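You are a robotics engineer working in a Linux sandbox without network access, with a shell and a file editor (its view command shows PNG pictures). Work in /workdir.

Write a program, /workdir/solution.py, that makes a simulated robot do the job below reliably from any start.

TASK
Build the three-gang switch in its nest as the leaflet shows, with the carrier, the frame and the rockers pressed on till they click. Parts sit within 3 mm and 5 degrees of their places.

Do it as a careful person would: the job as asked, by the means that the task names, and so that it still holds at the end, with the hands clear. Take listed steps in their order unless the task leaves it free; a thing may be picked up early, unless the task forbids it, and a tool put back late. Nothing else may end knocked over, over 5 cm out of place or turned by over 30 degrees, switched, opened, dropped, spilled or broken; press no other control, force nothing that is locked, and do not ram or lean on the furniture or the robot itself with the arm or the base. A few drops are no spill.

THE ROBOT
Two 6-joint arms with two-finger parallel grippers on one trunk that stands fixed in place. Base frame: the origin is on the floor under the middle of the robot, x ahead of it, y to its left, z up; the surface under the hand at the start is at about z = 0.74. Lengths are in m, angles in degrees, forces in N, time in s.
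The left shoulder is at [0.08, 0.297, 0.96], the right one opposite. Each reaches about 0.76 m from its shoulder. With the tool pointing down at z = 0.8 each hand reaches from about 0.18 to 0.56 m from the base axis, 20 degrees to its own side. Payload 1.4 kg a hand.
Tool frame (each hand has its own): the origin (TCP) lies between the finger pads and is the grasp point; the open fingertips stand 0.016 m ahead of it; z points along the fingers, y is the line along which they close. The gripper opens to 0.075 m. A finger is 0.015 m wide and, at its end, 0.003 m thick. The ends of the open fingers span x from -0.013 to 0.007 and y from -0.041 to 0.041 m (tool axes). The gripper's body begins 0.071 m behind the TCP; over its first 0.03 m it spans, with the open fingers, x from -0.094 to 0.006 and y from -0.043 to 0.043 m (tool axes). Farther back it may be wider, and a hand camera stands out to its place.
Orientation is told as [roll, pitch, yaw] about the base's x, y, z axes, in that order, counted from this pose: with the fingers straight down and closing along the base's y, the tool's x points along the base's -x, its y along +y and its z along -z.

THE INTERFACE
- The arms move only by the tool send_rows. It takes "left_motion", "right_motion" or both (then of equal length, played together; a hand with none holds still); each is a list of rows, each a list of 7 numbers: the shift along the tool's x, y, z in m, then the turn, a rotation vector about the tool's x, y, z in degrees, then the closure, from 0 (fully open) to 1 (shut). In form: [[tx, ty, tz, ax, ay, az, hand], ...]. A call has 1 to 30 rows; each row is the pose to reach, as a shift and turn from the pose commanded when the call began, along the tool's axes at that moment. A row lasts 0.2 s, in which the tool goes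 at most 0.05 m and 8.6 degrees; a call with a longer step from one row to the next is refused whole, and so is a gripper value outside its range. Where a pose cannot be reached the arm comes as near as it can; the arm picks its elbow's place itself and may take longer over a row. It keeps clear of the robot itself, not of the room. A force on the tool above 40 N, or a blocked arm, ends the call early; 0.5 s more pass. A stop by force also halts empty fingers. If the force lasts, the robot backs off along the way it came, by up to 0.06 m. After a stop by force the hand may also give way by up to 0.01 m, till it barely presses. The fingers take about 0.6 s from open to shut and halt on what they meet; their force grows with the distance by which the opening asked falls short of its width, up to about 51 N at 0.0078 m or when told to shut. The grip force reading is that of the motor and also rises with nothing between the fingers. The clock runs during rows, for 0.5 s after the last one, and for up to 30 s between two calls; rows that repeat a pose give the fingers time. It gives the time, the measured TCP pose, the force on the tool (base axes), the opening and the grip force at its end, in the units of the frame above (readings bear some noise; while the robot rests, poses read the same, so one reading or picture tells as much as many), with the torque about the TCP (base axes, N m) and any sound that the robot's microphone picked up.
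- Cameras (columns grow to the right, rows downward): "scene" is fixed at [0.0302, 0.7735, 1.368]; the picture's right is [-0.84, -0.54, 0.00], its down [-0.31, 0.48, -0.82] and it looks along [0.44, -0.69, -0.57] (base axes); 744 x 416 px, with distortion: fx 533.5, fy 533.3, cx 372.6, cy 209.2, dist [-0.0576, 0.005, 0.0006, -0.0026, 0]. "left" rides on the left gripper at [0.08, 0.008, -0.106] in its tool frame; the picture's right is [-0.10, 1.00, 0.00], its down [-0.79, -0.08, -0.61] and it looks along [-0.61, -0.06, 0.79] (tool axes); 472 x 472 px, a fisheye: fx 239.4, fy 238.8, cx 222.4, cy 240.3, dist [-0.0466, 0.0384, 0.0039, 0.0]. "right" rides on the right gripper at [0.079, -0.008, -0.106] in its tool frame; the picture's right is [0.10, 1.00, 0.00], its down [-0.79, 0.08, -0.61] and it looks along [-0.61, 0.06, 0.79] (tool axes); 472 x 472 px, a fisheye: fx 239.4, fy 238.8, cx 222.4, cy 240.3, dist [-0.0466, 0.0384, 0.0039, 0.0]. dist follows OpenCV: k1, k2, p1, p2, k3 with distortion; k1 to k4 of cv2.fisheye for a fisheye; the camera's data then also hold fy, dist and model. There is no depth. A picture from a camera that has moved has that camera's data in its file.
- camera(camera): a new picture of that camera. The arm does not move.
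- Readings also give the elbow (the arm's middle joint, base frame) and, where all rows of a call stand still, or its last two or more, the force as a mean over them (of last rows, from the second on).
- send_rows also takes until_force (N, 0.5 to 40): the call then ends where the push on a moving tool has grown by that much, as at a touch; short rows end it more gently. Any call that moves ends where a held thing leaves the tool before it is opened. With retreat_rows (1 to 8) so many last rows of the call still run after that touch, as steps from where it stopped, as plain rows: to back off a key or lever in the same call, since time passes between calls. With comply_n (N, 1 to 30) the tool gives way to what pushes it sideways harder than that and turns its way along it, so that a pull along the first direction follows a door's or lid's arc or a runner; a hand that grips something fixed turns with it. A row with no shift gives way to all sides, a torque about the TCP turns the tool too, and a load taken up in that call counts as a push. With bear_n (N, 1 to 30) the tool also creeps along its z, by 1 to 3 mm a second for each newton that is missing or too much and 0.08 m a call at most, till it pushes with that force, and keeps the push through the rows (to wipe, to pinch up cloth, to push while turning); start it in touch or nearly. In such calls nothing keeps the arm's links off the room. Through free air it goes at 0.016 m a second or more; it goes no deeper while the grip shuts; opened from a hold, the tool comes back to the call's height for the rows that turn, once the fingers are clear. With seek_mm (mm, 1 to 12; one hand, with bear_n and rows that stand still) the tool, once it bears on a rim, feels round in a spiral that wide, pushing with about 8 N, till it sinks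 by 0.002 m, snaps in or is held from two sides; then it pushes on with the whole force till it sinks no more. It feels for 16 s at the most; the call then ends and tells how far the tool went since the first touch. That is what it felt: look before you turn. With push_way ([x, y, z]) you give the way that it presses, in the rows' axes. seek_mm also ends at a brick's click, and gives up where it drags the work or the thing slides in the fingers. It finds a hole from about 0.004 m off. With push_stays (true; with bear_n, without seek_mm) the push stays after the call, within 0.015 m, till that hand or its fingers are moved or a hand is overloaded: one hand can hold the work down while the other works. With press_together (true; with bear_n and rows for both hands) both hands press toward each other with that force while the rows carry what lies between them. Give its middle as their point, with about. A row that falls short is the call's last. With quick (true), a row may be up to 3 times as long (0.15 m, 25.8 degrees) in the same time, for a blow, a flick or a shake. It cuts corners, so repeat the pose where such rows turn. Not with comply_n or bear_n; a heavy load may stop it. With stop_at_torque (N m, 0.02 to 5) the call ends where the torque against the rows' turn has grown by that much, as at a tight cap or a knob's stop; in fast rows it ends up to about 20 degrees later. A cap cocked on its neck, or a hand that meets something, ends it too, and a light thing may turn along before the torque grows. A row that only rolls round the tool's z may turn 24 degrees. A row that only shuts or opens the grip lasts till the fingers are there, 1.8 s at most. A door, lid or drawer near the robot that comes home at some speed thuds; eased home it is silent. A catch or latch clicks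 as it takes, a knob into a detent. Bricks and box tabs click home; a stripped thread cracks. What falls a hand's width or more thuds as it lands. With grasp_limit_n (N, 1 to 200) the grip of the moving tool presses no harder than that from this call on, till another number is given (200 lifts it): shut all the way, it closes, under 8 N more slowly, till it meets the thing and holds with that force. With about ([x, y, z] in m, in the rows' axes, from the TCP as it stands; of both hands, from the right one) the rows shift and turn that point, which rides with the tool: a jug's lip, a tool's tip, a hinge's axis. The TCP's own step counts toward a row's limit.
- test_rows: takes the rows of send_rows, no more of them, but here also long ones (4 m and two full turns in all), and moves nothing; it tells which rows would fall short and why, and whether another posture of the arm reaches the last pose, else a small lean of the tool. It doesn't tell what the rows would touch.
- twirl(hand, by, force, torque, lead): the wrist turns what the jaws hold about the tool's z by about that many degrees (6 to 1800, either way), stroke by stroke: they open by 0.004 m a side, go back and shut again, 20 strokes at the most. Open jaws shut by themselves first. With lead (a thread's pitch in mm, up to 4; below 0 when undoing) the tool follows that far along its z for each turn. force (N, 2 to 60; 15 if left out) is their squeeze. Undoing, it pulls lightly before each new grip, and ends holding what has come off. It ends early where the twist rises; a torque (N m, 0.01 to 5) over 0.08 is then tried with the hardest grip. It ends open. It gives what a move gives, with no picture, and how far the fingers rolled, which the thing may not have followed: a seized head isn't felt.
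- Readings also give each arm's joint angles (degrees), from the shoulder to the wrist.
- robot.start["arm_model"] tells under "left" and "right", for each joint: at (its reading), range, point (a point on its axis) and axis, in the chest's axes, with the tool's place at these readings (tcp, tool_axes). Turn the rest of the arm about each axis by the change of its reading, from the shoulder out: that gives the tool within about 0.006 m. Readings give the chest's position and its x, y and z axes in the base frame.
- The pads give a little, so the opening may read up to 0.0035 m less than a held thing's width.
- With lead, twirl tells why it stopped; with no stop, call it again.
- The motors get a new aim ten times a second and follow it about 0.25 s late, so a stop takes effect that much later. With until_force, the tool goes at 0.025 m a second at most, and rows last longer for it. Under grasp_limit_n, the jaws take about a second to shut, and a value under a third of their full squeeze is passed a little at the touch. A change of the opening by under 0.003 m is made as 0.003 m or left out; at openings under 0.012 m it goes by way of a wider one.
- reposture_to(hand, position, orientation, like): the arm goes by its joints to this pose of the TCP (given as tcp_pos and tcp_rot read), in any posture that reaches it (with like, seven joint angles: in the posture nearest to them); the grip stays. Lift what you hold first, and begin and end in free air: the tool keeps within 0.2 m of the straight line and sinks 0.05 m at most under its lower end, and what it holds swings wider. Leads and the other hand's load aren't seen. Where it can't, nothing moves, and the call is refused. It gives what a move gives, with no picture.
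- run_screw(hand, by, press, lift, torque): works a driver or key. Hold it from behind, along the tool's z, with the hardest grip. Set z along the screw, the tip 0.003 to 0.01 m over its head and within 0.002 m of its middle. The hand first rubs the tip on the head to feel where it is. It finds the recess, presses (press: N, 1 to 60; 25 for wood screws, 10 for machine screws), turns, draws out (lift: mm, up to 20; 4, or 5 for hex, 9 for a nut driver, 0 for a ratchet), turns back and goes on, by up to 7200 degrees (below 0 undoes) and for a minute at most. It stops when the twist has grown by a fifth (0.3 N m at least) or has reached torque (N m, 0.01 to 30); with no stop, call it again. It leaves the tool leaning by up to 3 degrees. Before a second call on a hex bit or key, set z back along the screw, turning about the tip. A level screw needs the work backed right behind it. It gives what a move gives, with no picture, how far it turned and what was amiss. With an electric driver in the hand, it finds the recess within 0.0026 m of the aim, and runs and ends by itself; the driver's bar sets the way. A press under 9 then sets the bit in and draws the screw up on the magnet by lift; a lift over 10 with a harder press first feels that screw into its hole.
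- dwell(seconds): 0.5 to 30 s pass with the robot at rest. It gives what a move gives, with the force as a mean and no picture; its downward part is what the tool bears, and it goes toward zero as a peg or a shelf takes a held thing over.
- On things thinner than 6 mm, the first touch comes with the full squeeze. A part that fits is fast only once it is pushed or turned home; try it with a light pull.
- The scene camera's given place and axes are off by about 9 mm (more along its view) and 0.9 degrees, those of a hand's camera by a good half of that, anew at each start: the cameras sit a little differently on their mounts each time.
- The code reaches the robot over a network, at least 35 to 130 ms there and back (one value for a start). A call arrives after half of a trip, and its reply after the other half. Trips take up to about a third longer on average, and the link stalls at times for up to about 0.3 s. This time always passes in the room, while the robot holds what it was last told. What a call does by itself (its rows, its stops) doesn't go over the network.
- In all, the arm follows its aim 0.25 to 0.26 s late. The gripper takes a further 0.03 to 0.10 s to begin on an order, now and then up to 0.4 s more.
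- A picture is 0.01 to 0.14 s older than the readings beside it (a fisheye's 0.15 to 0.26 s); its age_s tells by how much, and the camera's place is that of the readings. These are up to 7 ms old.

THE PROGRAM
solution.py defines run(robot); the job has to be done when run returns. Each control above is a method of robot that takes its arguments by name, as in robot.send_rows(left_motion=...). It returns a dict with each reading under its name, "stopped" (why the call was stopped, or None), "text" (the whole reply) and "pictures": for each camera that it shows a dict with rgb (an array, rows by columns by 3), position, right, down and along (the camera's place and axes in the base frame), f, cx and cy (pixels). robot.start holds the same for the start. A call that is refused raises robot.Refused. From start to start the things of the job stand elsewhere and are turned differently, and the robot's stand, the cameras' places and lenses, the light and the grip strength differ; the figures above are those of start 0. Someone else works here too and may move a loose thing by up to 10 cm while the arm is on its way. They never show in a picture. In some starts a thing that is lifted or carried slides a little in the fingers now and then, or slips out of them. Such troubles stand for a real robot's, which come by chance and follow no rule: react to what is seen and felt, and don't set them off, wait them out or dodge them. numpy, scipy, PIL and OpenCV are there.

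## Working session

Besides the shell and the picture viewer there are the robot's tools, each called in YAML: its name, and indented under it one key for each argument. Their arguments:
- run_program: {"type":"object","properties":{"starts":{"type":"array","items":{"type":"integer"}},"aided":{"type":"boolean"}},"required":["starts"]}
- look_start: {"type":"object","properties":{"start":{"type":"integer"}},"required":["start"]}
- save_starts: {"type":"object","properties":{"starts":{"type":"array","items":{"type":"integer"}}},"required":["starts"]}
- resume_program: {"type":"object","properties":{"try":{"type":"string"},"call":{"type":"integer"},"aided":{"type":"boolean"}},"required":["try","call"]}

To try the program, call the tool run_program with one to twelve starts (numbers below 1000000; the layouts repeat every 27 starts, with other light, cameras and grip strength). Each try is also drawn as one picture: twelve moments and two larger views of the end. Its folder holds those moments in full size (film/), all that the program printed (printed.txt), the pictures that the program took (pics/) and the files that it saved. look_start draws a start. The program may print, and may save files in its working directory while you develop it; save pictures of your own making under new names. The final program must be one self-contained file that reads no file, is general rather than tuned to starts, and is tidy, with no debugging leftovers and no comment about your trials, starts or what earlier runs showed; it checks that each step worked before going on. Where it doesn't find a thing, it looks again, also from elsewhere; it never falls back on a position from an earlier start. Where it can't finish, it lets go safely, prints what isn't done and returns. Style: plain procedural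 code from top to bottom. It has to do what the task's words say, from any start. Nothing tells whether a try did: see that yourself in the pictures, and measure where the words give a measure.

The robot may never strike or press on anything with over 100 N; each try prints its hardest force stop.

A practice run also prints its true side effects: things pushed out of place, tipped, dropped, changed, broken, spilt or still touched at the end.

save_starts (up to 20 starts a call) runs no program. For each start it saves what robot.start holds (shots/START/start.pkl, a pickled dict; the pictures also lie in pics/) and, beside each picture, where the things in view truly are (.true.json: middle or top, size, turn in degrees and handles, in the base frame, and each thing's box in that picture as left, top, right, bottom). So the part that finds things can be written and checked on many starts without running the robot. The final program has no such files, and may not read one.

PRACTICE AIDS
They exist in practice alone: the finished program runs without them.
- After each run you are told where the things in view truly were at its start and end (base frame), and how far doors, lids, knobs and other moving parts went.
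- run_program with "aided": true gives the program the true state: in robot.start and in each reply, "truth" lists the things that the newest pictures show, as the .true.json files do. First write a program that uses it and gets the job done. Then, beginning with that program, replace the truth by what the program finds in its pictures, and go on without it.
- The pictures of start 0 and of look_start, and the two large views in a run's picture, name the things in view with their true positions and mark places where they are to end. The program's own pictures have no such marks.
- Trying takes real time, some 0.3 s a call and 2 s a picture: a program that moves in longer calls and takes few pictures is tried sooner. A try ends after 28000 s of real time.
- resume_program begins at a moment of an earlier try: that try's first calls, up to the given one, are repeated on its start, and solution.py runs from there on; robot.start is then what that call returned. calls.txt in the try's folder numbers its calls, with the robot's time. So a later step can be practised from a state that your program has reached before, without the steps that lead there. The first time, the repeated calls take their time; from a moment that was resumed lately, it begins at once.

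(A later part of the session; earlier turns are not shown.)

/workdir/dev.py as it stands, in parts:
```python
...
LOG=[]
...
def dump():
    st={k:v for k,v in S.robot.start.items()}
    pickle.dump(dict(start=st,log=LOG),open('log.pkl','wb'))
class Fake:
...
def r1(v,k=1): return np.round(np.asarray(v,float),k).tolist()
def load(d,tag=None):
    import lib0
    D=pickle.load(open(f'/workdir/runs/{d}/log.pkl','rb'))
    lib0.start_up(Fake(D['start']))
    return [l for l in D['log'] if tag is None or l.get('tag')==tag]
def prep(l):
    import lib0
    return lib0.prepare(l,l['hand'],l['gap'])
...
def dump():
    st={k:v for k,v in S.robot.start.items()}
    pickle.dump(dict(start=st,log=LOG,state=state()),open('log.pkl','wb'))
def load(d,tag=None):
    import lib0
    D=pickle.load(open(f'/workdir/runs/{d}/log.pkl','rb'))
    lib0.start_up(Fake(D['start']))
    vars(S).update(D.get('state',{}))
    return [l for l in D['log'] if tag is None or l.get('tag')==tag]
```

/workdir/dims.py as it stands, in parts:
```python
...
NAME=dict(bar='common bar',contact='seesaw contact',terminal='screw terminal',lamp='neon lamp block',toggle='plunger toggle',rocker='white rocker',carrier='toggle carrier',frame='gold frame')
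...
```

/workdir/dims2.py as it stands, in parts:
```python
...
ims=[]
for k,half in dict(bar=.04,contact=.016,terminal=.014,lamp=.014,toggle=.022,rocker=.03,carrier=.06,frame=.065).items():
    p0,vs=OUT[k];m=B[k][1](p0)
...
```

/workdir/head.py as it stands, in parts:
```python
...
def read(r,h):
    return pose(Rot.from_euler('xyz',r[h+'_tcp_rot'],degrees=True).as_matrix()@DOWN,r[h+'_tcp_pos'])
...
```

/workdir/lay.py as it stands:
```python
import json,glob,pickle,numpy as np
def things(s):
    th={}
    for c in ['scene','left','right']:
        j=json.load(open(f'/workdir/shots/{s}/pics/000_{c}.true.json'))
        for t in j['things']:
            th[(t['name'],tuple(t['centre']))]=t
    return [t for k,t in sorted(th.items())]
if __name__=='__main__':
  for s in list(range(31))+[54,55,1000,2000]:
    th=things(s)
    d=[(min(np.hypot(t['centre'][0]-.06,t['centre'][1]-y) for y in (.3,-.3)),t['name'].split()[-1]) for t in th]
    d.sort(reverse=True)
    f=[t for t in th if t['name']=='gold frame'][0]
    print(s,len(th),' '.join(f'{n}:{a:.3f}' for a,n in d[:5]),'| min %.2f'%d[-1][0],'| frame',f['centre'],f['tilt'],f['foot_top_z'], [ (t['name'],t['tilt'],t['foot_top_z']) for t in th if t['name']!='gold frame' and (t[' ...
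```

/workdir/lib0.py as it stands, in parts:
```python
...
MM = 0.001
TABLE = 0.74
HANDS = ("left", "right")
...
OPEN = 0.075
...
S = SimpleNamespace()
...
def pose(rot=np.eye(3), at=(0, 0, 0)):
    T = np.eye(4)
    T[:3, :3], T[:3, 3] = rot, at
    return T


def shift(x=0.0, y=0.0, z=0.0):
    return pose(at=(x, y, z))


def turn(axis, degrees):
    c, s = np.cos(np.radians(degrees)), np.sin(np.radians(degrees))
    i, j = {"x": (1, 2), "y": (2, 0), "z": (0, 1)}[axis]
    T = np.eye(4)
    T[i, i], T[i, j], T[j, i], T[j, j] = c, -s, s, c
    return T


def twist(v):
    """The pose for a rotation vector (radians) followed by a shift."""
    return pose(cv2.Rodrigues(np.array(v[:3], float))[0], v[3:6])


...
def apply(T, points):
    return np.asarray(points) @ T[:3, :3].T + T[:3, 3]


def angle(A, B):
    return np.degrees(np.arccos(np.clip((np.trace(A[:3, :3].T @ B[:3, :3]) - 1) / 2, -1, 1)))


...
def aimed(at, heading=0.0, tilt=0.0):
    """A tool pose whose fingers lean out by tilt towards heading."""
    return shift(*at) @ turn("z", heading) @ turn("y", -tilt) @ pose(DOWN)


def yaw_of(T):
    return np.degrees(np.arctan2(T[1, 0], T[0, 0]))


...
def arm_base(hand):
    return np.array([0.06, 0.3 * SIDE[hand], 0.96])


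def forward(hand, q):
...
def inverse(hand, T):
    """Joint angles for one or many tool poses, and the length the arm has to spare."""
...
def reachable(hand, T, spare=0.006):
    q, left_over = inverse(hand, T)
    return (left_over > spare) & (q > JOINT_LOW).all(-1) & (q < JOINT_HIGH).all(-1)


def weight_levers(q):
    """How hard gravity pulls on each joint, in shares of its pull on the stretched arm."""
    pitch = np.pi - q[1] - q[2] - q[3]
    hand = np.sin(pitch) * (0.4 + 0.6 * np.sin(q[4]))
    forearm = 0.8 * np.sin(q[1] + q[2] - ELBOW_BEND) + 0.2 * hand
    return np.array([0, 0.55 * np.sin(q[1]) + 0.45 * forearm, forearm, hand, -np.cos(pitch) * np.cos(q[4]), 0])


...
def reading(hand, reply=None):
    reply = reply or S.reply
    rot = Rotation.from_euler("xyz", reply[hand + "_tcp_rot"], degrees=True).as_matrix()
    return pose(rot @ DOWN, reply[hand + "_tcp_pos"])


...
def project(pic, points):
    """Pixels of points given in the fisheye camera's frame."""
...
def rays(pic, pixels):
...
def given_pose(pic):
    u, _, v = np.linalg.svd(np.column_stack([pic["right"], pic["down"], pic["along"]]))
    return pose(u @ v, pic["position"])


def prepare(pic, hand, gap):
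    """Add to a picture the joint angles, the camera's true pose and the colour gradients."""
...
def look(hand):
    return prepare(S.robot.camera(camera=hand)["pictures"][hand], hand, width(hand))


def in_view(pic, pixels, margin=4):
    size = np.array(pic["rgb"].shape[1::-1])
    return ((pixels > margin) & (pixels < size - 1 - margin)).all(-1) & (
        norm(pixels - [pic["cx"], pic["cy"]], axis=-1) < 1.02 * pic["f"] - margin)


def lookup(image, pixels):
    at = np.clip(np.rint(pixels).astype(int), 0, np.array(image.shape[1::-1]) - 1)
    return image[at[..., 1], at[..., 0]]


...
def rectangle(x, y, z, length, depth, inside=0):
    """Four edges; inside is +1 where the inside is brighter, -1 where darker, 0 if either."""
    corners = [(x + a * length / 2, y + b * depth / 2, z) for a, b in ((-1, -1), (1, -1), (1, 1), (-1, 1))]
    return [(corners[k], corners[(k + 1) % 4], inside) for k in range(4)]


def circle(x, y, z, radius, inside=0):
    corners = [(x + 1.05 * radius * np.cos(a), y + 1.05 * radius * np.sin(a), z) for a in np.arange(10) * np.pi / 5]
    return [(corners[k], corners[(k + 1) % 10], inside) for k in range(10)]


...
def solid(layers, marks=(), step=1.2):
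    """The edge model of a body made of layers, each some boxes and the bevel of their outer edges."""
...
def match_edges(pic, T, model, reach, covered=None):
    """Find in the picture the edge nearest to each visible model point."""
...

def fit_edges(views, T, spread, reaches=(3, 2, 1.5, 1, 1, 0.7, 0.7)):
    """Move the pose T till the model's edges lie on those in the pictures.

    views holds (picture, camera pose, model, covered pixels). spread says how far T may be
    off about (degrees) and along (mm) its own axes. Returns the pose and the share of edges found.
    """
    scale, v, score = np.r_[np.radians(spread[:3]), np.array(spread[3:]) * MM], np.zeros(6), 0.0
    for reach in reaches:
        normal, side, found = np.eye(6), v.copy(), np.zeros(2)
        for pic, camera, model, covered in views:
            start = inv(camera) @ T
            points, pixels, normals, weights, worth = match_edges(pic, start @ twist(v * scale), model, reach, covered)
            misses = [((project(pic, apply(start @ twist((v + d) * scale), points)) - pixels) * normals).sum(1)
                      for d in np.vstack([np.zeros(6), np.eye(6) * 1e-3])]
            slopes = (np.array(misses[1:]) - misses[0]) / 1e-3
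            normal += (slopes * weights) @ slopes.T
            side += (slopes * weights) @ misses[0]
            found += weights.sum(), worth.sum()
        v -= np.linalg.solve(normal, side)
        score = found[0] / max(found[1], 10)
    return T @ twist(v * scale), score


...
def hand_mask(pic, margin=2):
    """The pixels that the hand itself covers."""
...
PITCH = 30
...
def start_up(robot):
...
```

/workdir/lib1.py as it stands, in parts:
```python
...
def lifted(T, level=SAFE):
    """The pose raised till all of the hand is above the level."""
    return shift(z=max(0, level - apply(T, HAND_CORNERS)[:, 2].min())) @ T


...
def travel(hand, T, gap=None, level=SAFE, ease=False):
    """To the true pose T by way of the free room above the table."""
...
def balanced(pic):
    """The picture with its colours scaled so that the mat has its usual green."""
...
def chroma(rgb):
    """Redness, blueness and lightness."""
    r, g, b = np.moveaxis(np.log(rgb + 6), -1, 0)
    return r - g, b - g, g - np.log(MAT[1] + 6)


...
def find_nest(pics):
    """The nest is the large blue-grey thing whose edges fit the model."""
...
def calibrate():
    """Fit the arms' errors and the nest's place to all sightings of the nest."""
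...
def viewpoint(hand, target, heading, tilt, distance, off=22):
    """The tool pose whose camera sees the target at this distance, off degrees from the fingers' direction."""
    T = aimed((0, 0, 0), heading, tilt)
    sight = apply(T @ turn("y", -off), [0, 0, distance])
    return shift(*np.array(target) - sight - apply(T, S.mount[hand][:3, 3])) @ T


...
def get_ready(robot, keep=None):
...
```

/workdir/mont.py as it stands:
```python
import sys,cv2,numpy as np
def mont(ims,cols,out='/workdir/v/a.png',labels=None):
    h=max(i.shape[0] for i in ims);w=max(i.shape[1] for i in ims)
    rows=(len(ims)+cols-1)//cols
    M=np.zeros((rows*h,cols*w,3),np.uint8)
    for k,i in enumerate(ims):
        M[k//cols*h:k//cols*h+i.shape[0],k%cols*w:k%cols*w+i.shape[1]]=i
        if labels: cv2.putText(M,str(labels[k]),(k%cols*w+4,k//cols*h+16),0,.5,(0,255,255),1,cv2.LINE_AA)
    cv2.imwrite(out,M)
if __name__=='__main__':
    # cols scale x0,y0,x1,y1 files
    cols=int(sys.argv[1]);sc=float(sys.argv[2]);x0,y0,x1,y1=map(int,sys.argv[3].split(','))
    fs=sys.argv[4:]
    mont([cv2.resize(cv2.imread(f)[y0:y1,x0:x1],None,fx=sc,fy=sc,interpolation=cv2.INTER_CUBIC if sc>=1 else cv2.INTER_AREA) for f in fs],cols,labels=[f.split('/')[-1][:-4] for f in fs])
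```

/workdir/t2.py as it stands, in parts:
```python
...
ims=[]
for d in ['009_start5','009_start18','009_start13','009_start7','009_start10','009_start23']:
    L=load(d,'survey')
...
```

View /workdir/v/a.png

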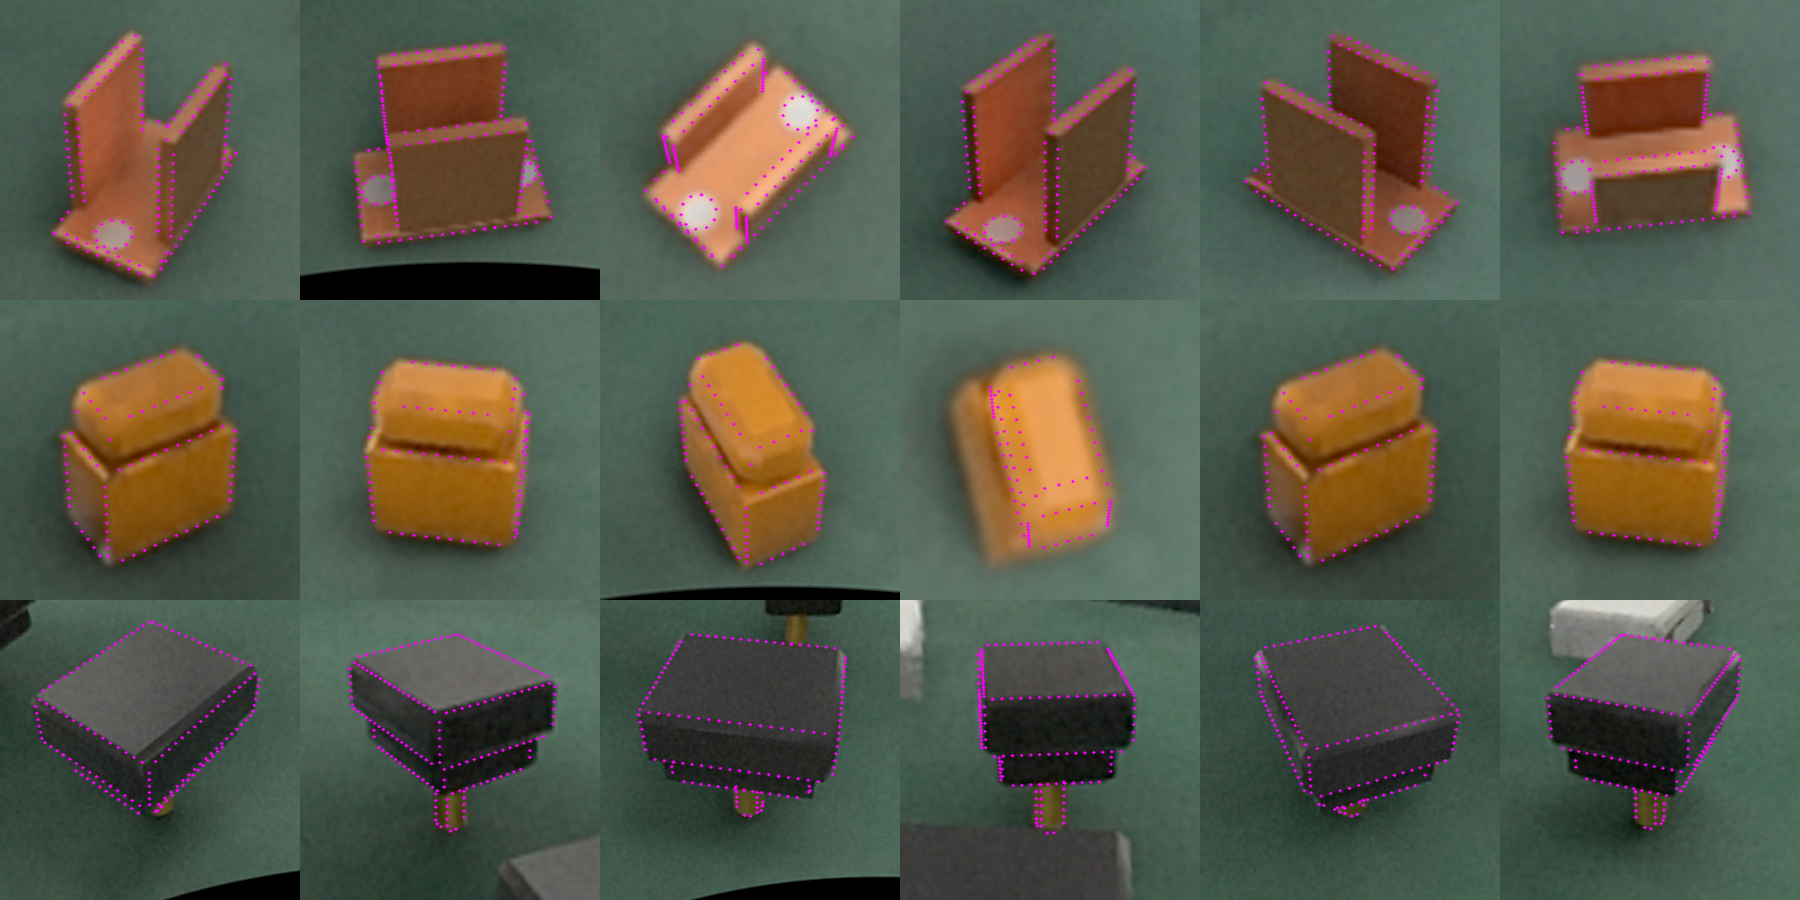

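```bash
cd /workdir
cat > t5.py <<'E'
from lib1 import *
from dev import *
from lay import things
from mont import mont
im=np.full((800,1600,3),40,np.uint8)
COL={'bar':(0,255,255),'contact':(0,0,255),'terminal':(0,200,120),'block':(0,140,255),'toggle':(160,160,160),'rocker':(255,255,255),'carrier':(255,200,150),'frame':(255,0,255),'rest':(60,60,150)}
for d in ['009_start5','009_start18','009_start13','009_start7','009_start10','009_start23']:
    L=load(d);th=things(int(d[9:]))
    for l in L:
        if l['tag']!='survey': continue
        p=prep(l);red,blue,light=chroma(balanced(p))
        u,v=np.meshgrid(np.arange(472),np.arange(472));px=np.dstack([u,v]).astype(float)
        fg=(red>-.2)&~hand_mask(p,10)&in_view(p,px,6)
        n,lab,st,cen=cv2.connectedComponentsWithStats(fg.astype(np.uint8))
        dt=cv2.distanceTransform(fg.astype(np.uint8),cv2.DIST_L2,3)
        for k in range(1,n):
            if not 25<st[k,4]<5000: continue
            r=p['pose'][:3,:3]@rays(p,cen[k]);o=p['pose'][:3,3]
            if r[2]>-.5: continue
            w=o+r*(.75-o[2])/r[2]
            ds=[np.hypot(*(np.array(t['centre'][:2])-w[:2])) for t in th];j=np.argsort(ds)
            if ds[j[0]]>.025 or ds[j[1]]<.045: continue
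            name=th[j[0]]['name'].split()[-1];m=lab==k;m&=dt>=min(3,dt[m].max()*.7)
            idx=np.random.permutation(m.sum())[:12]
            for a,b,c in zip(red[m][idx],blue[m][idx],light[m][idx]):
                cv2.circle(im,(int(300+a*450),int(120-b*450)),2,COL.get(name,(0,255,0)),-1)
                cv2.circle(im,(int(1100+a*450),int(400-c*280)),2,COL.get(name,(0,255,0)),-1)
for a in np.arange(-.4,1.1,.2):
    for x0 in(300,1100): cv2.line(im,(int(x0+a*450),0),(int(x0+a*450),800),(80,80,80));cv2.putText(im,'%.1f'%a,(int(x0+a*450),795),0,.4,(255,255,255))
for b in np.arange(-1.4,.3,.2): cv2.line(im,(0,int(120-b*450)),(800,int(120-b*450)),(80,80,80));cv2.putText(im,'%.1f'%b,(0,int(120-b*450)),0,.4,(255,255,255))
for b in np.arange(-1.2,1.3,.4): cv2.line(im,(850,int(400-b*280)),(1600,int(400-b*280)),(80,80,80));cv2.putText(im,'%.1f'%b,(850,int(400-b*280)),0,.4,(255,255,255))
cv2.imwrite('v/a.png',im)
E
python t5.py
```

```text
(no output)
```

View /workdir/v/a.png

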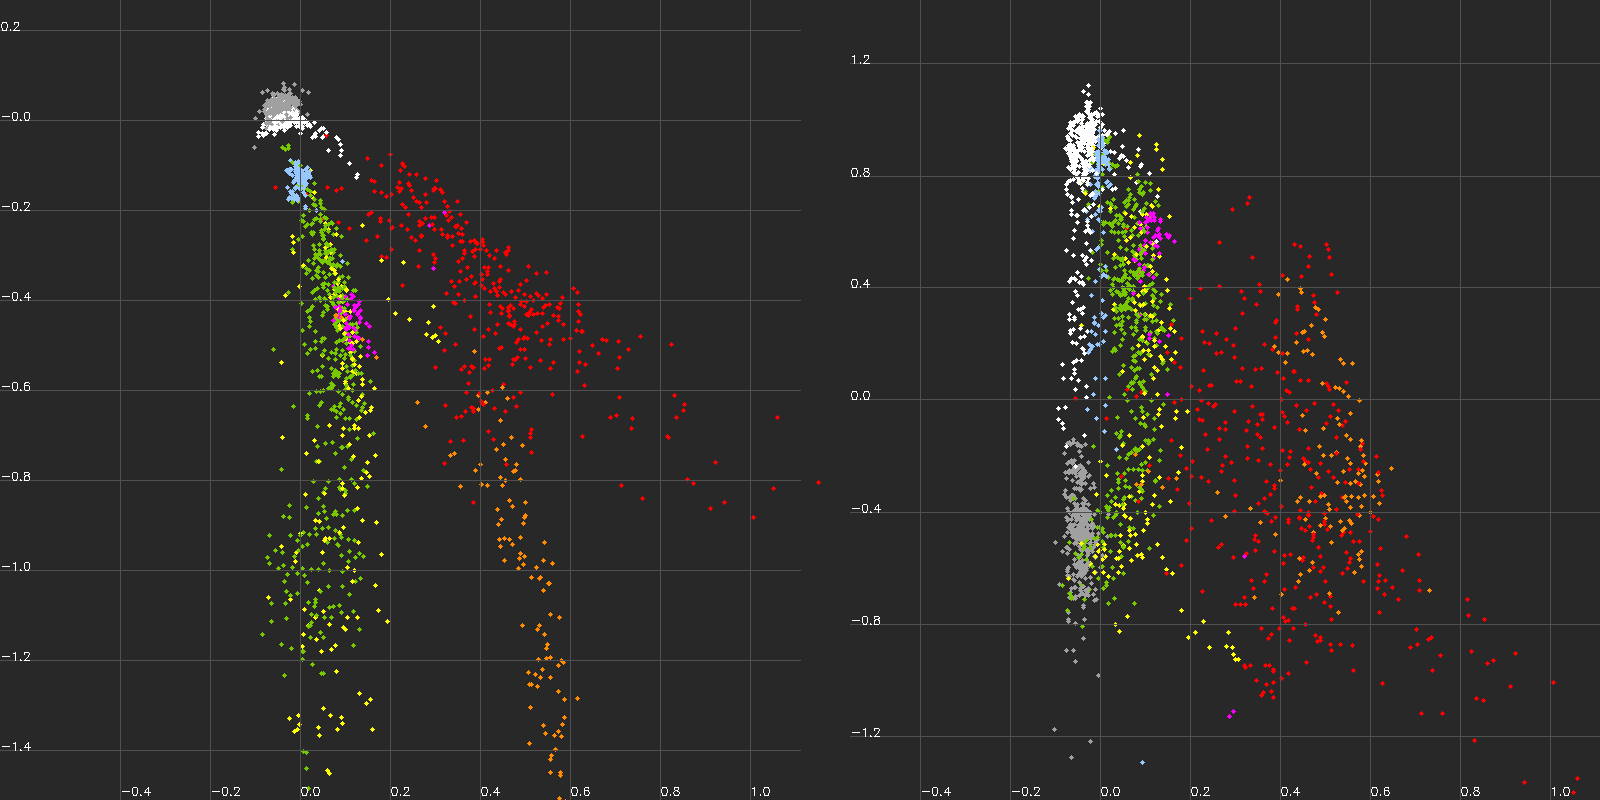

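```bash
cd /workdir && cat > t6.py <<'E'
from lib1 import *
import pickle
def jac(h,q):
    T=forward(h,q);J=np.zeros((6,6))
    for k in range(6):
        d=np.zeros(6);d[k]=1e-5;U=forward(h,q+d)
        J[:3,k]=(U[:3,3]-T[:3,3])/1e-5;J[3:,k]=Rotation.from_matrix(U[:3,:3]@T[:3,:3].T).as_rotvec()/1e-5
    return J
E=[];Tq=[];Q=[]
for d in('005_start27','008_start27','005_start3'):
  for l in pickle.load(open(f'runs/{d}/log.pkl','rb')):
    if l[0]=='go':
        h,T,r=l[1:4]
        if 'out of reach' in r['text']: continue
        q=inverse(h,reading(h,r))[0];qc=inverse(h,T)[0]
        if np.abs(qc-q).max()>.05: continue
        E.append(qc-q);Tq.append(jac(h,q).T@np.r_[r[h+'_ft_force'],r[h+'_torque']]);Q.append(weight_levers(q))
E=np.array(E);Tq=np.array(Tq);Q=np.array(Q)
for k in range(6):
    A=np.c_[E[:,k],Q[:,k],np.ones(len(E))];c=np.linalg.lstsq(A,Tq[:,k],rcond=None)[0]
    print(k,np.round(c,2),'res',np.round((A@c-Tq[:,k]).std(),3),'sd',Tq[:,k].std().round(3),'err deg pct',np.round(np.degrees(np.percentile(E[:,k],[2,15,50,85,98])),2))
E
python t6.py
```

```text
0 [-3.13e+01  0.00e+00 -1.00e-02] res 0.28 sd 0.301 err deg pct [-0.4  -0.23 -0.02  0.2   0.34]
1 [ 3.53  0.35 -0.13] res 0.557 sd 0.561 err deg pct [-1.16 -0.71  0.09  0.8   1.27]
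2 [-5.359e+01 -1.000e-01  4.000e-02] res 0.717 sd 0.913 err deg pct [-1.51 -0.85 -0.17  0.41  0.93]
3 [ 3.895e+01  1.000e-01 -3.000e-02] res 0.622 sd 0.7 err deg pct [-0.8  -0.39  0.13  0.66  1.07]
4 [ 1.54  0.01 -0.02] res 0.114 sd 0.115 err deg pct [-0.64 -0.32  0.25  0.51  0.63]
5 [-5.86  0.   -0.01] res 0.066 sd 0.074 err deg pct [-0.58 -0.43 -0.09  0.33  0.59]
```

```bash
cd /workdir && cat > lib2.py <<'E'
from lib1 import *
from scipy.spatial import ConvexHull

# ---------------------------------------------------------------- the parts
# Each in its own frame: the origin under its middle, the axes as the nest's when it is built in.


def ring(low, high, length, depth, inner_length, inner_depth):
    return ([(0, s * (depth + inner_depth) / 4, low, high, length, (depth - inner_depth) / 2) for s in (-1, 1)]
            + [(s * (length + inner_length) / 4, 0, low, high, (length - inner_length) / 2, inner_depth) for s in (-1, 1)])


GANGS = (-PITCH, 0, PITCH)
MODELS = {
    "bar": solid([([(x, 0, 1.6, 18, 12, 9) for x in GANGS] + [(0, 0, 1.6, 17.3, 60, 2.1)], 0.2)],
                 [edge for x in GANGS for edge in circle(x, 0, 18.1, 3.1)]),
    "contact": solid([([(0, 0, 2, 3.3, 12, 20.6)] + [(s * 5.25, 0, 3.3, 18, 1.5, 13) for s in (-1, 1)], 0)],
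                     [edge for s in (-1, 1) for edge in circle(0, s * 8, 3.4, 1.95)], 1),
    "terminal": solid([([(0, 0, 1.5, 18, 14, 10)], 0.4)], circle(0, 0, 18.1, 3.2), 1),
    "lamp": solid([([(0, 0, 0, 12.5, 8, 14)], 0.3), ([(0, 0, 12.5, 17.8, 7.1, 12.8)], 1.6)], (), 1),
    "carrier": solid([(ring(13, 18, 109, 57, 80.5, 16.5) + [(s * 15, 0, 13, 18, 9.5, 16.5) for s in (-1, 1)]
                       + ring(0, 13, 109, 57, 104.6, 52.6), 0.5)], (), 2),
    "toggle": solid([([(0, 0, 17.4, 26, 24, 20)], 1.1), ([(0, 0, 12, 17.4, 19, 15)], 0.3), ([(0, 0, 0, 12, 4, 4)], 1.1)]),
    "frame": solid([(ring(4, 9, 118, 72, 91.5, 46), 1.2), (ring(0, 4, 113, 61, 109.5, 57.5), 0)], (), 2),
    "rocker": solid([([(0, 0, 7, 12, 29.4, 44)], 1.2),
                     ([(0, s * 21, 0.2, 7, 29, 2) for s in (-1, 1)] + ring(0, 7, 28, 25, 24.4, 20.4), 0)],
                    rectangle(0, 0, 12.1, 12, 2.5), 1.5),
}
# Colours as stretches in (redness, blueness, lightness).
BRASS = [((0.06, -0.3, 0.5), (0.13, -0.65, 0.3)), ((0.13, -0.65, 0.3), (0.08, -1.35, -0.3)), ((0.05, -0.5, -0.2), (0, -1.1, -0.8))]
COLOURS = {
    "bar": BRASS, "terminal": BRASS,
    "contact": [((0.25, -0.2, 0.4), (0.55, -0.45, 0)), ((0.55, -0.45, 0), (1.0, -0.8, -1.1)), ((0.3, -0.3, -0.2), (0.42, -0.55, -0.9))],
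    "lamp": [((0.4, -0.7, 0.4), (0.58, -1.4, -0.1)), ((0.4, -0.85, -0.4), (0.6, -1.6, -0.6))],
    "carrier": [((0, -0.13, 1), (0, -0.16, 0.1))],
    "toggle": [((-0.04, 0.02, -0.15), (-0.04, 0.02, -1.4))],
    "frame": [((0.11, -0.42, 0.7), (0.13, -0.6, -0.1))],
    "rocker": [((-0.03, 0, 1.1), (-0.04, 0, 0.3))],
}


def corners(boxes):
    return np.stack([np.stack([boxes[:, a, 0], boxes[:, b, 1], boxes[:, c, 2]], -1)
                     for a, b, c in itertools.product((0, 1), repeat=3)], 1)


def size_of(kind):
    return MODELS[kind].boxes.max((0, 1)) * [2, 2, 1]


def middle_of(kind):
    return size_of(kind) * [0, 0, 0.5]


def likeness(kind, rgb):
    """How well each colour suits the part."""
    colours, best = np.stack(chroma(rgb), -1) / np.float32([0.08, 0.1, 0.3]), np.inf
    for a, b in np.float32(COLOURS[kind]) / np.float32([0.08, 0.1, 0.3]):
        share = np.clip((colours - a) @ (b - a) / ((b - a) @ (b - a)), 0, 1)
        best = np.minimum(best, ((colours - a - share[..., None] * (b - a)) ** 2).sum(-1))
    return 1 / (1 + (best / 2.2) ** 2)


def not_mat(rgb):
    return 1 / (1 + np.exp(np.clip(-(chroma(rgb)[0] + 0.19) / 0.025, -20, 20)))


def covered_in(pic):
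    if "covered" not in pic:
        pic["covered"] = hand_mask(pic)
    return pic["covered"]


def on_level(pic, pixels, level):
    way, eye = rays(pic, np.asarray(pixels, float)) @ pic["pose"][:3, :3].T, pic["pose"][:3, 3]
    return eye + way * ((level - eye[2]) / np.minimum(way[..., 2], -0.02))[..., None]


def patch_around(pic, at, half, count):
    """An undistorted cut-out that looks straight at a point, and its camera's pose."""
    eye = pic["pose"][:3, 3]
    z = (at - eye) / norm(at - eye)
    x = np.cross(pic["pose"][:3, 1], z)
    view = pose(np.column_stack([x / norm(x), np.cross(z, x) / norm(x), z]), eye)
    focal = count / 2 / half * norm(at - eye)
    u, v = np.meshgrid(*[(np.arange(count) - (count - 1) / 2) / focal] * 2)
    pixels = project(pic, apply(inv(pic["pose"]) @ view, np.dstack([u, v, np.ones_like(u)])))
    rgb = cv2.remap(balanced(pic), pixels.astype(np.float32), None, cv2.INTER_LINEAR)
    return SimpleNamespace(view=view, focal=focal, count=count, rgb=rgb,
                           valid=in_view(pic, pixels) & ~lookup(covered_in(pic), pixels))


def shadow(patch, T, boxes):
    """The pixels of the cut-out that the boxes at the pose T cover."""
    points = apply(inv(patch.view) @ T, corners(boxes))
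    pixels = points[..., :2] / np.maximum(points[..., 2:], 0.01) * patch.focal + (patch.count - 1) / 2
    mask = np.zeros((patch.count * 2,) * 2, np.uint8)
    for box in pixels:
        cv2.fillConvexPoly(mask, cv2.convexHull(np.rint(box * 16 + 4).astype(np.int32)), 255, cv2.LINE_8, 3)
    return cv2.resize(mask, None, fx=0.5, fy=0.5, interpolation=cv2.INTER_AREA).astype(np.float32) / 255


def overlaps(patch, kind, T, slide):
    """How well the part's shape covers its colour, for each shift by up to slide pixels."""
    if not hasattr(patch, "maps"):
        thing = not_mat(patch.rgb) * patch.valid
        own = thing * likeness(kind, patch.rgb)
        patch.maps = [np.float32(m) for m in (0.6 * own + 0.4 * thing - (patch.valid - thing) + 0.6 * ~patch.valid, own)]
    inner = slice(slide, patch.count - slide)
    shape = shadow(patch, T, MODELS[kind].boxes)[inner, inner]
    rim = cv2.dilate(shape, np.ones((9, 9))) - shape
    return (cv2.matchTemplate(patch.maps[0], shape, cv2.TM_CCORR)
            - cv2.matchTemplate(patch.maps[1], rim, cv2.TM_CCORR)) / (shape.sum() + 1)


def shape_guesses(pic, kind, at, rests=(np.eye(4),), off=0.008):
    """Poses near the point at which the part's shape fits the picture, the best first."""
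    radius, found = norm(size_of(kind)) / 2, []
    patch = patch_around(pic, at, 1.15 * radius + off, 96)
    slide = int(48 * off / (1.15 * radius + off))
    for number, rest in enumerate(rests):
        middle = apply(rest, middle_of(kind))
        centre = on_level(pic, project(pic, apply(inv(pic["pose"]), at)), TABLE + middle[2])
        for yaw in np.arange(0, 360 if number else 180, 6 if radius > 0.03 else 12):
            T = shift(*centre) @ turn("z", yaw) @ shift(*-middle) @ rest
            scores = overlaps(patch, kind, T, slide)
            v, u = np.unravel_index(scores.argmax(), scores.shape)
            way = patch.view[:3, :3] @ [u - slide, v - slide, patch.focal]
            moved = patch.view[:3, 3] + way * (centre[2] - patch.view[2, 3]) / min(way[2], -1e-3)
            found.append((float(scores.max()), number, shift(*moved - centre) @ T))
    return sorted(found, key=lambda guess: -guess[0])


def fit_part(pics, kind, T, spread=(0.3, 0.3, 6, 4, 4, 0.3), reaches=(3, 2.5, 2, 1.5, 1, 1)):
    """Fit a part that lies on the table; spread counts about and along the room's axes."""
    level = shift(*T[:3, 3])
    model = SimpleNamespace(**vars(MODELS[kind]))
    return fit_edges([(pic, pic["pose"], model, covered_in(pic)) for pic in pics], level, spread, reaches, inv(level) @ T)


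def locate(pic, kind, at, rests=(np.eye(4),), off=0.008):
    """The part's pose near a point, and how well shape and edges fit."""
    best, tried = (0, 0, None), []
    for score, number, T in shape_guesses(pic, kind, at, rests, off):
        if len(tried) == 4 or (tried and score < tried[0][0] - 0.15):
            break
        if any(n == number and min(angle(T, U), angle(T @ turn("z", 180), U)) < 20 for _, n, U in tried):
            continue
        tried.append((score, number, T))
        T, edges = fit_part([pic], kind, T)
        patch = patch_around(pic, apply(T, middle_of(kind)), 0.575 * norm(size_of(kind)) + off, 96)
        best = max(best, (float(overlaps(patch, kind, T, 0)[0, 0]), edges, T), key=lambda found: found[0] + found[1])
    return best
E
python - <<'E'
s=open('/workdir/lib0.py').read()
s=s.replace("def fit_edges(views, T, spread, reaches=(3, 2, 1.5, 1, 1, 0.7, 0.7)):","def fit_edges(views, T, spread, reaches=(3, 2, 1.5, 1, 1, 0.7, 0.7), seat=np.eye(4)):")
s=s.replace("match_edges(pic, start @ twist(v * scale), model, reach, covered)","match_edges(pic, start @ twist(v * scale) @ seat, model, reach, covered)")
s=s.replace("apply(start @ twist((v + d) * scale), points)","apply(start @ twist((v + d) * scale) @ seat, points)")
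s=s.replace("    return T @ twist(v * scale), score","    return T @ twist(v * scale) @ seat, score")
s=s.replace("""    off about (degrees) and along (mm) its own axes. Returns the pose and the share of edges found.""","""    off about (degrees) and along (mm) its own axes; the model sits at seat in T.
    Returns the model's pose and the share of its edges found.""")
open('/workdir/lib0.py','w').write(s)
s=open('/workdir/lib2.py').read()
s=s.replace("    model = SimpleNamespace(**vars(MODELS[kind]))\n","").replace('pic["pose"], model, covered_in','pic["pose"], MODELS[kind], covered_in')
open('/workdir/lib2.py','w').write(s)
E
cat > t7.py <<'E'
from lib2 import *
from dev import *
from lay import things
from dims import NAME
K={v:k for k,v in NAME.items()}
L=load('010_start7');th=things(7);res={}
for l in L:
    if l['tag']=='finger': continue
    p=prep(l)
    for t in th:
        k=K[t['name']];at=np.array(t['centre'])+[-.004,-.01,0]
        c=apply(inv(p['pose']),at);px=project(p,c)
        if norm(c)>.3 or not in_view(p,px,25) or lookup(covered_in(p),px) or p['pose'][2,3]-at[2]<.45*norm(c): continue
        t0=time.time();a,b,T=locate(p,k,at,off=.012);dt=time.time()-t0
        if T is None: print(k,'none');continue
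        res.setdefault((k,tuple(t['centre'][:2])),[]).append(f"{p['hand'][0]}{norm(c)*100:.0f}:{a:.2f},{b:.2f}({(T[0,3]-t['centre'][0])*1e3:.0f},{(T[1,3]-t['centre'][1])*1e3:.0f},{(yaw_of(T)-t['yaw']+90)%180-90:.0f})")
for k,v in res.items(): print(k[0],' '.join(v[:8]))
print(dt)
E
python t7.py
```

```text
terminal none
terminal none
terminal none
terminal none
terminal none
terminal l29:0.66,0.75(1,-11,6) l29:0.65,0.86(5,-14,-3) l24:0.65,0.86(4,-14,-2) l24:0.52,0.78(-1,-13,-5) l15:0.67,0.72(3,-15,-4) l17:0.56,0.91(3,-17,0) l22:0.61,0.75(2,-13,8) l24:0.67,0.88(2,-15,-4)
contact l27:0.82,0.75(5,-11,-2)
rocker l26:0.92,0.86(2,-10,-1) l30:0.91,0.82(4,-13,-1) l27:0.87,0.77(6,-11,-2) l21:0.91,0.81(1,-11,-1) l22:0.88,0.83(3,-12,-1) r22:0.83,0.88(6,-13,-2) r30:0.87,0.76(6,-11,-2) l12:0.85,0.88(-1,-13,-1)
toggle l27:0.61,0.70(-0,-11,-5) l21:0.46,0.84(-1,-8,0) l27:0.05,0.75(1,-12,1) l25:0.11,0.78(-2,-14,-2) l25:0.24,0.75(1,-9,-2) r26:0.64,0.71(-2,-10,-6) r27:0.23,0.72(-1,-8,2) r27:0.27,0.75(-1,-11,-2)
rocker l27:0.92,0.93(3,-12,-2) l22:0.92,0.85(3,-10,-2) l19:0.94,0.94(1,-9,-2) l20:0.88,0.97(1,-14,-2) r30:0.92,0.93(1,-12,-1) r26:0.90,0.84(3,-10,-2) l9:0.81,0.89(-2,-12,-1) l9:0.87,0.90(-2,-11,-2)
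bar l25:0.66,0.79(-4,-15,-1) l28:0.55,0.78(-7,-12,-2) r27:0.66,0.68(-8,-16,-2) r25:0.66,0.79(-4,-16,-1) r23:0.60,0.79(-4,-13,-1) r24:0.56,0.84(-6,-12,-1) r8:0.68,0.82(-8,-16,-2) r7:0.59,0.77(-8,-16,-2)
rocker l18:0.89,0.87(-2,-13,-1) l27:0.81,0.80(-5,-7,-1) l21:0.86,0.85(-4,-11,-1) r24:0.93,0.93(-6,-13,-1) r28:0.92,0.83(-5,-12,-2) r24:0.84,0.83(-3,-11,-1) r20:0.94,0.95(-2,-11,-1) r18:0.85,0.89(-3,-12,-1)
toggle l27:0.56,0.30(16,-35,15) r28:0.19,0.74(-3,-17,-1)
toggle l30:0.14,0.77(-3,-13,1) r28:0.46,0.86(-4,-6,0) r29:0.10,0.75(-2,-7,0) r8:0.43,0.62(-2,-6,-1) r7:0.71,0.64(-1,-4,-2) r7:0.63,0.68(-2,-3,-1) r13:0.73,0.87(-3,-4,-1)
lamp l9:0.56,0.78(3,-13,-2) l8:0.60,0.76(3,-13,1) l7:0.64,0.81(2,-13,-1) l13:0.79,0.86(6,-10,1) l12:0.62,0.72(1,-10,-2) l11:0.56,0.80(1,-12,-1) l15:0.79,0.91(3,-10,-2)
contact l9:0.84,0.80(4,-14,-1) l9:0.78,0.72(3,-12,-2) l8:0.82,0.79(3,-14,-2) l7:0.85,0.82(2,-14,-2) l14:0.79,0.70(4,-11,-1) l17:0.70,0.78(3,-7,-3)
contact l19:0.79,0.76(1,-11,-1) l12:0.71,0.76(2,-14,-3) l10:0.78,0.80(3,-15,-1) l28:0.79,0.83(4,-15,-0)
carrier l19:0.88,0.94(8,-12,-2) l17:0.91,0.93(7,-12,-2) l12:0.79,0.65(2,-12,-2) l11:0.78,0.63(3,-13,-2) l11:0.88,0.95(5,-13,-2) l20:0.93,0.85(6,-10,-2)
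frame r12:0.81,0.83(-12,-20,-1) r11:0.70,0.91(-12,-19,-1) r11:0.61,0.69(-6,-12,-1)
0.056108951568603516
```

```bash
cd /workdir && python - <<'E'
s=open('/workdir/lib2.py').read()
s=s.replace("""    return 1 / (1 + np.exp(np.clip(-(chroma(rgb)[0] + 0.19) / 0.025, -20, 20)))""","""    red, _, light = chroma(rgb)
    return 1 / (1 + np.exp(np.clip((0.15 * np.clip(light, -0.35, 0.5) - 0.2 - red) / 0.02, -20, 20)))""")
open('/workdir/lib2.py','w').write(s)
E
python t7.py | grep -E "toggle|terminal l|lamp"
cat > t8.py <<'E'
from lib2 import *
for nest in[(.51,.085),(.52,-.07),(.52,.03),(.575,-.02)]:
  for h in HANDS:
    out=[]
    for head in(0,-90*SIDE[h],90*SIDE[h]):
      for dx in(-.045,0,.03):
        ok=[t for t in range(-30,70,2) if reachable(h,aimed((nest[0],nest[1]+dx,.80),head,t)@shift(z=-.016),.012)]
        out.append(f'{ok[0]}..{ok[-1]}' if ok else '-')
      out.append('|')
    print(nest,h,*out)
E
python t8.py; tail -3 runs/010_start7/calls.txt | cut -c1-150
```

```text
terminal l29:0.73,0.75(1,-11,6) l29:0.73,0.86(5,-14,-3) l24:0.73,0.86(4,-14,-2) l24:0.65,0.78(-1,-13,-5) l15:0.72,0.72(3,-15,-4) l17:0.63,0.91(3,-17,0) l22:0.68,0.75(2,-13,5) l24:0.75,0.88(2,-15,-4)
toggle l27:0.73,0.69(-0,-10,-0) l21:0.57,0.84(-1,-8,0) l27:0.25,0.74(0,-12,2) l25:0.32,0.78(-2,-14,-2) l25:0.38,0.75(1,-9,-2) r26:0.74,0.64(-0,-10,0) r27:0.42,0.72(-1,-8,2) r27:0.44,0.74(-1,-11,-3)
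toggle l27:0.53,0.50(10,-32,4) r28:0.38,0.74(-3,-17,-2)
toggle l30:0.31,0.77(-3,-13,1) r28:0.61,0.86(-4,-6,-0) r29:0.27,0.75(-2,-7,1) r8:0.57,0.62(-2,-6,-1) r7:0.76,0.64(-1,-4,-2) r7:0.69,0.67(-2,-3,-1) r13:0.80,0.87(-3,-4,-1)
lamp l9:0.57,0.78(3,-13,-2) l8:0.61,0.76(3,-13,1) l7:0.65,0.81(2,-13,-1) l13:0.79,0.86(6,-10,1) l12:0.63,0.72(1,-10,-2) l11:0.56,0.80(1,-12,-1) l15:0.79,0.91(3,-10,-2)
terminal l9:-0.39,0.39(-6,-32,32)
(0.51, 0.085) left 12..68 6..68 4..68 | 14..68 4..68 -4..68 | -30..-4 -30..10 -30..16 |
(0.51, 0.085) right 24..68 34..68 40..68 | 30..68 38..68 44..68 | - - - |
(0.52, -0.07) left 42..68 32..68 26..68 | 46..68 38..68 32..68 | - - - |
(0.52, -0.07) right 6..68 10..68 14..68 | 0..68 10..68 18..68 | -30..18 -30..8 -30..-2 |
(0.52, 0.03) left 22..68 16..68 12..68 | 28..68 20..68 12..68 | - -30..-4 -30..4 |
(0.52, 0.03) right 18..68 24..68 30..68 | 22..68 30..68 36..68 | -30..-10 - - |
(0.575, -0.02) left 42..68 34..68 30..68 | 60..68 54..68 50..68 | - - - |
(0.575, -0.02) right 24..68 28..68 32..68 | 42..68 48..68 52..68 | -30..-26 - - |
129 225.6 s send_rows
130 225.7 s camera
131 230.5 s send_rows
```

```bash
cd /workdir && cat > t9.py <<'E'
from lib2 import *
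from dev import *
import json
from lay import things
out=[]
for s in range(27):
    st=pickle.load(open(f'shots/{s}/start.pkl','rb'));start_up(Fake(st))
    if s==0: print([np.round(r).tolist() for r in st['arm_model']['left']['range']])
    r=[]
    for h in HANDS:
        sc,f=find_nest([prepare(st['pictures'][h],h,.075)])
        if f and sc>.55: r.append((f[0]['pose']@f[1])[:2,3])
    # scene camera
    p=st['pictures']['scene'];rgb=cv2.GaussianBlur(p['rgb'].astype(np.float32),(0,0),1)
    T=given_pose(p);x,y=np.meshgrid(np.arange(.35,.72,.002),np.arange(-.25,.25,.002))
    P=apply(inv(T),np.dstack([x,y,x*0+.752]));K=np.array([[p['f'],0,p['cx']],[0,p['fy'],p['cy']],[0,0,1]])
    uv=cv2.projectPoints(P.reshape(-1,3),np.zeros(3),np.zeros(3),K,np.array(p['dist']))[0].reshape(*x.shape,2).astype(np.float32)
    im=cv2.remap(rgb,uv,None,cv2.INTER_LINEAR);im*=MAT/np.median(im.reshape(-1,3),0);red,blue,l=chroma(im)
    m=cv2.boxFilter(((red>-.25)&(red<.1)&(blue>.02)).astype(np.float32),-1,(46,75));k=np.unravel_index(m.argmax(),m.shape)
    out.append(f"{s}: {r1(np.mean(r,0)*1000,0) if r else '-'} sc({x[k]*1000:.0f},{y[k]*1000:.0f};{m.max():.1f})")
print(' | '.join(out))
E
python t9.py
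```

```text
[[-148.0, 173.0], [-88.0, 118.0], [0.0, 0.0], [2.0, 175.0], [-88.0, 88.0], [2.0, 178.0], [-118.0, 118.0]]
0: [530.0, 21.0] sc(566,12;0.8) | 1: - sc(512,40;0.2) | 2: - sc(546,44;1.0) | 3: [499.0, 137.0] sc(514,146;0.6) | 4: [512.0, 28.0] sc(510,28;1.0) | 5: - sc(544,66;0.9) | 6: [514.0, 71.0] sc(498,50;0.9) | 7: [564.0, -16.0] sc(568,-24;1.0) | 8: - sc(508,100;0.9) | 9: - sc(524,120;1.0) | 10: [486.0, -61.0] sc(544,-60;0.9) | 11: [530.0, 63.0] sc(534,36;0.6) | 12: [514.0, -38.0] sc(518,-58;0.6) | 13: [535.0, 74.0] sc(510,78;0.7) | 14: [496.0, 75.0] sc(522,28;0.7) | 15: [542.0, -48.0] sc(540,-42;0.7) | 16: [509.0, 80.0] sc(504,134;0.9) | 17: [499.0, -80.0] sc(512,-60;1.0) | 18: [528.0, 7.0] sc(510,18;0.8) | 19: [497.0, -0.0] sc(514,26;0.7) | 20: [521.0, 33.0] sc(530,26;0.9) | 21: [522.0, -47.0] sc(530,-84;0.9) | 22: [523.0, 34.0] sc(504,16;0.9) | 23: [498.0, 37.0] sc(540,34;0.7) | 24: [510.0, 31.0] sc(526,26;0.9) | 25: [517.0, 43.0] sc(522,30;1.0) | 26: [511.0, -73.0] sc(506,-74;1.0)
```

```bash
cd /workdir
cat > lib3.py <<'E'
from lib2 import *

TIP = np.array([0, 0, 0.016])
PLACES = {"bar": [(0, 17.95, -10)], "contact": [(x, 0.4, -10) for x in GANGS], "terminal": [(x, -17.35, -10) for x in GANGS],
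          "lamp": [(44.45, 0.25, -10)], "carrier": [(0, 0, -7)], "toggle": [(x, 0, -3) for x in GANGS], "frame": [(0, 0, 7)],
          "rocker": [(x, 0, 16) for x in GANGS]}
LOW = {"bar": 10.5, "contact": 10.5, "terminal": 10.5, "lamp": 10.5, "carrier": 6, "toggle": 17, "frame": 2, "rocker": 4}


def place_of(kind, number):
    return S.nest @ shift(*np.array(PLACES[kind][number]) * MM)


def grip_pose(kind, way, tilt, low=None):
    """The tool's pose in the part's frame."""
    T = aimed((0, 0, 0), way, tilt)
    height = (LOW[kind] if low is None else low) + 7 * abs(np.sin(np.radians(tilt)))
    return shift(*(0, 0, height * MM) - apply(T, TIP)) @ T


def grip_width(kind, way):
    return size_of(kind)[1 if way % 180 == 0 else 0]


def close_look(hand, kind, at, off=0.02):
    out = at - arm_base(hand)
    heading = np.degrees(np.arctan2(out[1], out[0]))
    for tilt in range(0, 60, 5):
        T = lifted(viewpoint(hand, at, heading, tilt, 0.17 if size_of(kind)[0] < 0.05 else 0.21, 12), TABLE + 0.05)
        if reachable(hand, T):
            break
    travel(hand, T, OPEN)
    pic = look(hand)
    return pic, locate(pic, kind, at, off=off)
E
cat > solution.py <<'E'
import sys;sys.path.insert(0,'/workdir')
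from lib3 import *
from dev import *
def run(robot):
  try:
    get_ready(robot,keep)
    m=calibrate()[36:].reshape(-1,6)
    print(r1([l['score'] for l in LOG if l['tag']=='nest'],2),'rms',r1(np.sqrt((m**2).mean(0)),2),r1(S.nest[:2,3]*1000),round(yaw_of(S.nest),2))
  finally: dump()
E
```

```text
(no output)
```

run_program:
  starts: [18]

```text
start 18: the program ran to its end; ended at 123 s after 70 calls; force stops 0; side effects: none; picture: runs/011_start18/film.png
truly, at the start (base frame, m): common bar middle [0.498, 0.199, 0.749], turned 39.0 degrees; neon lamp block middle [0.425, 0.092, 0.749], turned -15.0 degrees; screw terminal middle [0.488, 0.373, 0.749], turned 169.0 degrees; seesaw contact middle [0.352, -0.023, 0.749], turned 143.0 degrees; plunger toggle middle [0.65, -0.013, 0.753], turned 17.0 degrees; screw terminal middle [0.541, 0.411, 0.749], turned -100.0 degrees; seesaw contact middle [0.613, 0.186, 0.749], turned -31.0 degrees; plunger toggle middle [0.387, -0.088, 0.753], turned -50.0 degrees; screw terminal middle [0.588, -0.064, 0.749], turned -15.0 degrees; seesaw contact middle [0.439, 0.272, 0.749], turned 119.0 degrees; plunger toggle middle [0.625, -0.279, 0.753], turned -160.0 degrees; toggle carrier middle [0.399, 0.18, 0.749], turned -85.0 degrees; gold frame middle [0.512, -0.213, 0.744], turned -140.0 degrees; white rocker middle [0.376, 0.021, 0.746], turned -89.0 degrees; white rocker middle [0.739, -0.214, 0.746], turned -38.0 degrees; white rocker middle [0.531, -0.107, 0.746], turned 128.0 degrees
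truly, at the end (base frame, m): common bar middle [0.498, 0.199, 0.749], turned 39.0 degrees; neon lamp block middle [0.425, 0.092, 0.749], turned -15.0 degrees; screw terminal middle [0.488, 0.373, 0.749], turned 169.0 degrees; seesaw contact middle [0.352, -0.023, 0.749], turned 143.0 degrees; plunger toggle middle [0.65, -0.013, 0.753], turned 17.0 degrees; screw terminal middle [0.541, 0.411, 0.749], turned -100.0 degrees; seesaw contact middle [0.613, 0.186, 0.749], turned -31.0 degrees; plunger toggle middle [0.387, -0.088, 0.753], turned -50.0 degrees; screw terminal middle [0.588, -0.064, 0.749], turned -15.0 degrees; seesaw contact middle [0.439, 0.272, 0.749], turned 119.0 degrees; plunger toggle middle [0.625, -0.279, 0.753], turned -160.0 degrees; toggle carrier middle [0.399, 0.18, 0.749], turned -85.0 degrees; gold frame middle [0.512, -0.213, 0.744], turned -140.0 degrees; white rocker middle [0.376, 0.021, 0.746], turned -89.0 degrees; white rocker middle [0.739, -0.214, 0.746], turned -38.0 degrees; white rocker middle [0.531, -0.107, 0.746], turned 128.0 degrees
[0.8, 0.83, 0.78, 0.86, 0.79, 0.79, 0.83, 0.83, 0.85, 0.88, 0.88, 0.89, 0.84, 0.82, 0.89, 0.87] rms [0.49, 0.53, 0.53, 1.21, 0.89, 0.6] [516.1, 19.4] -91.28
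```

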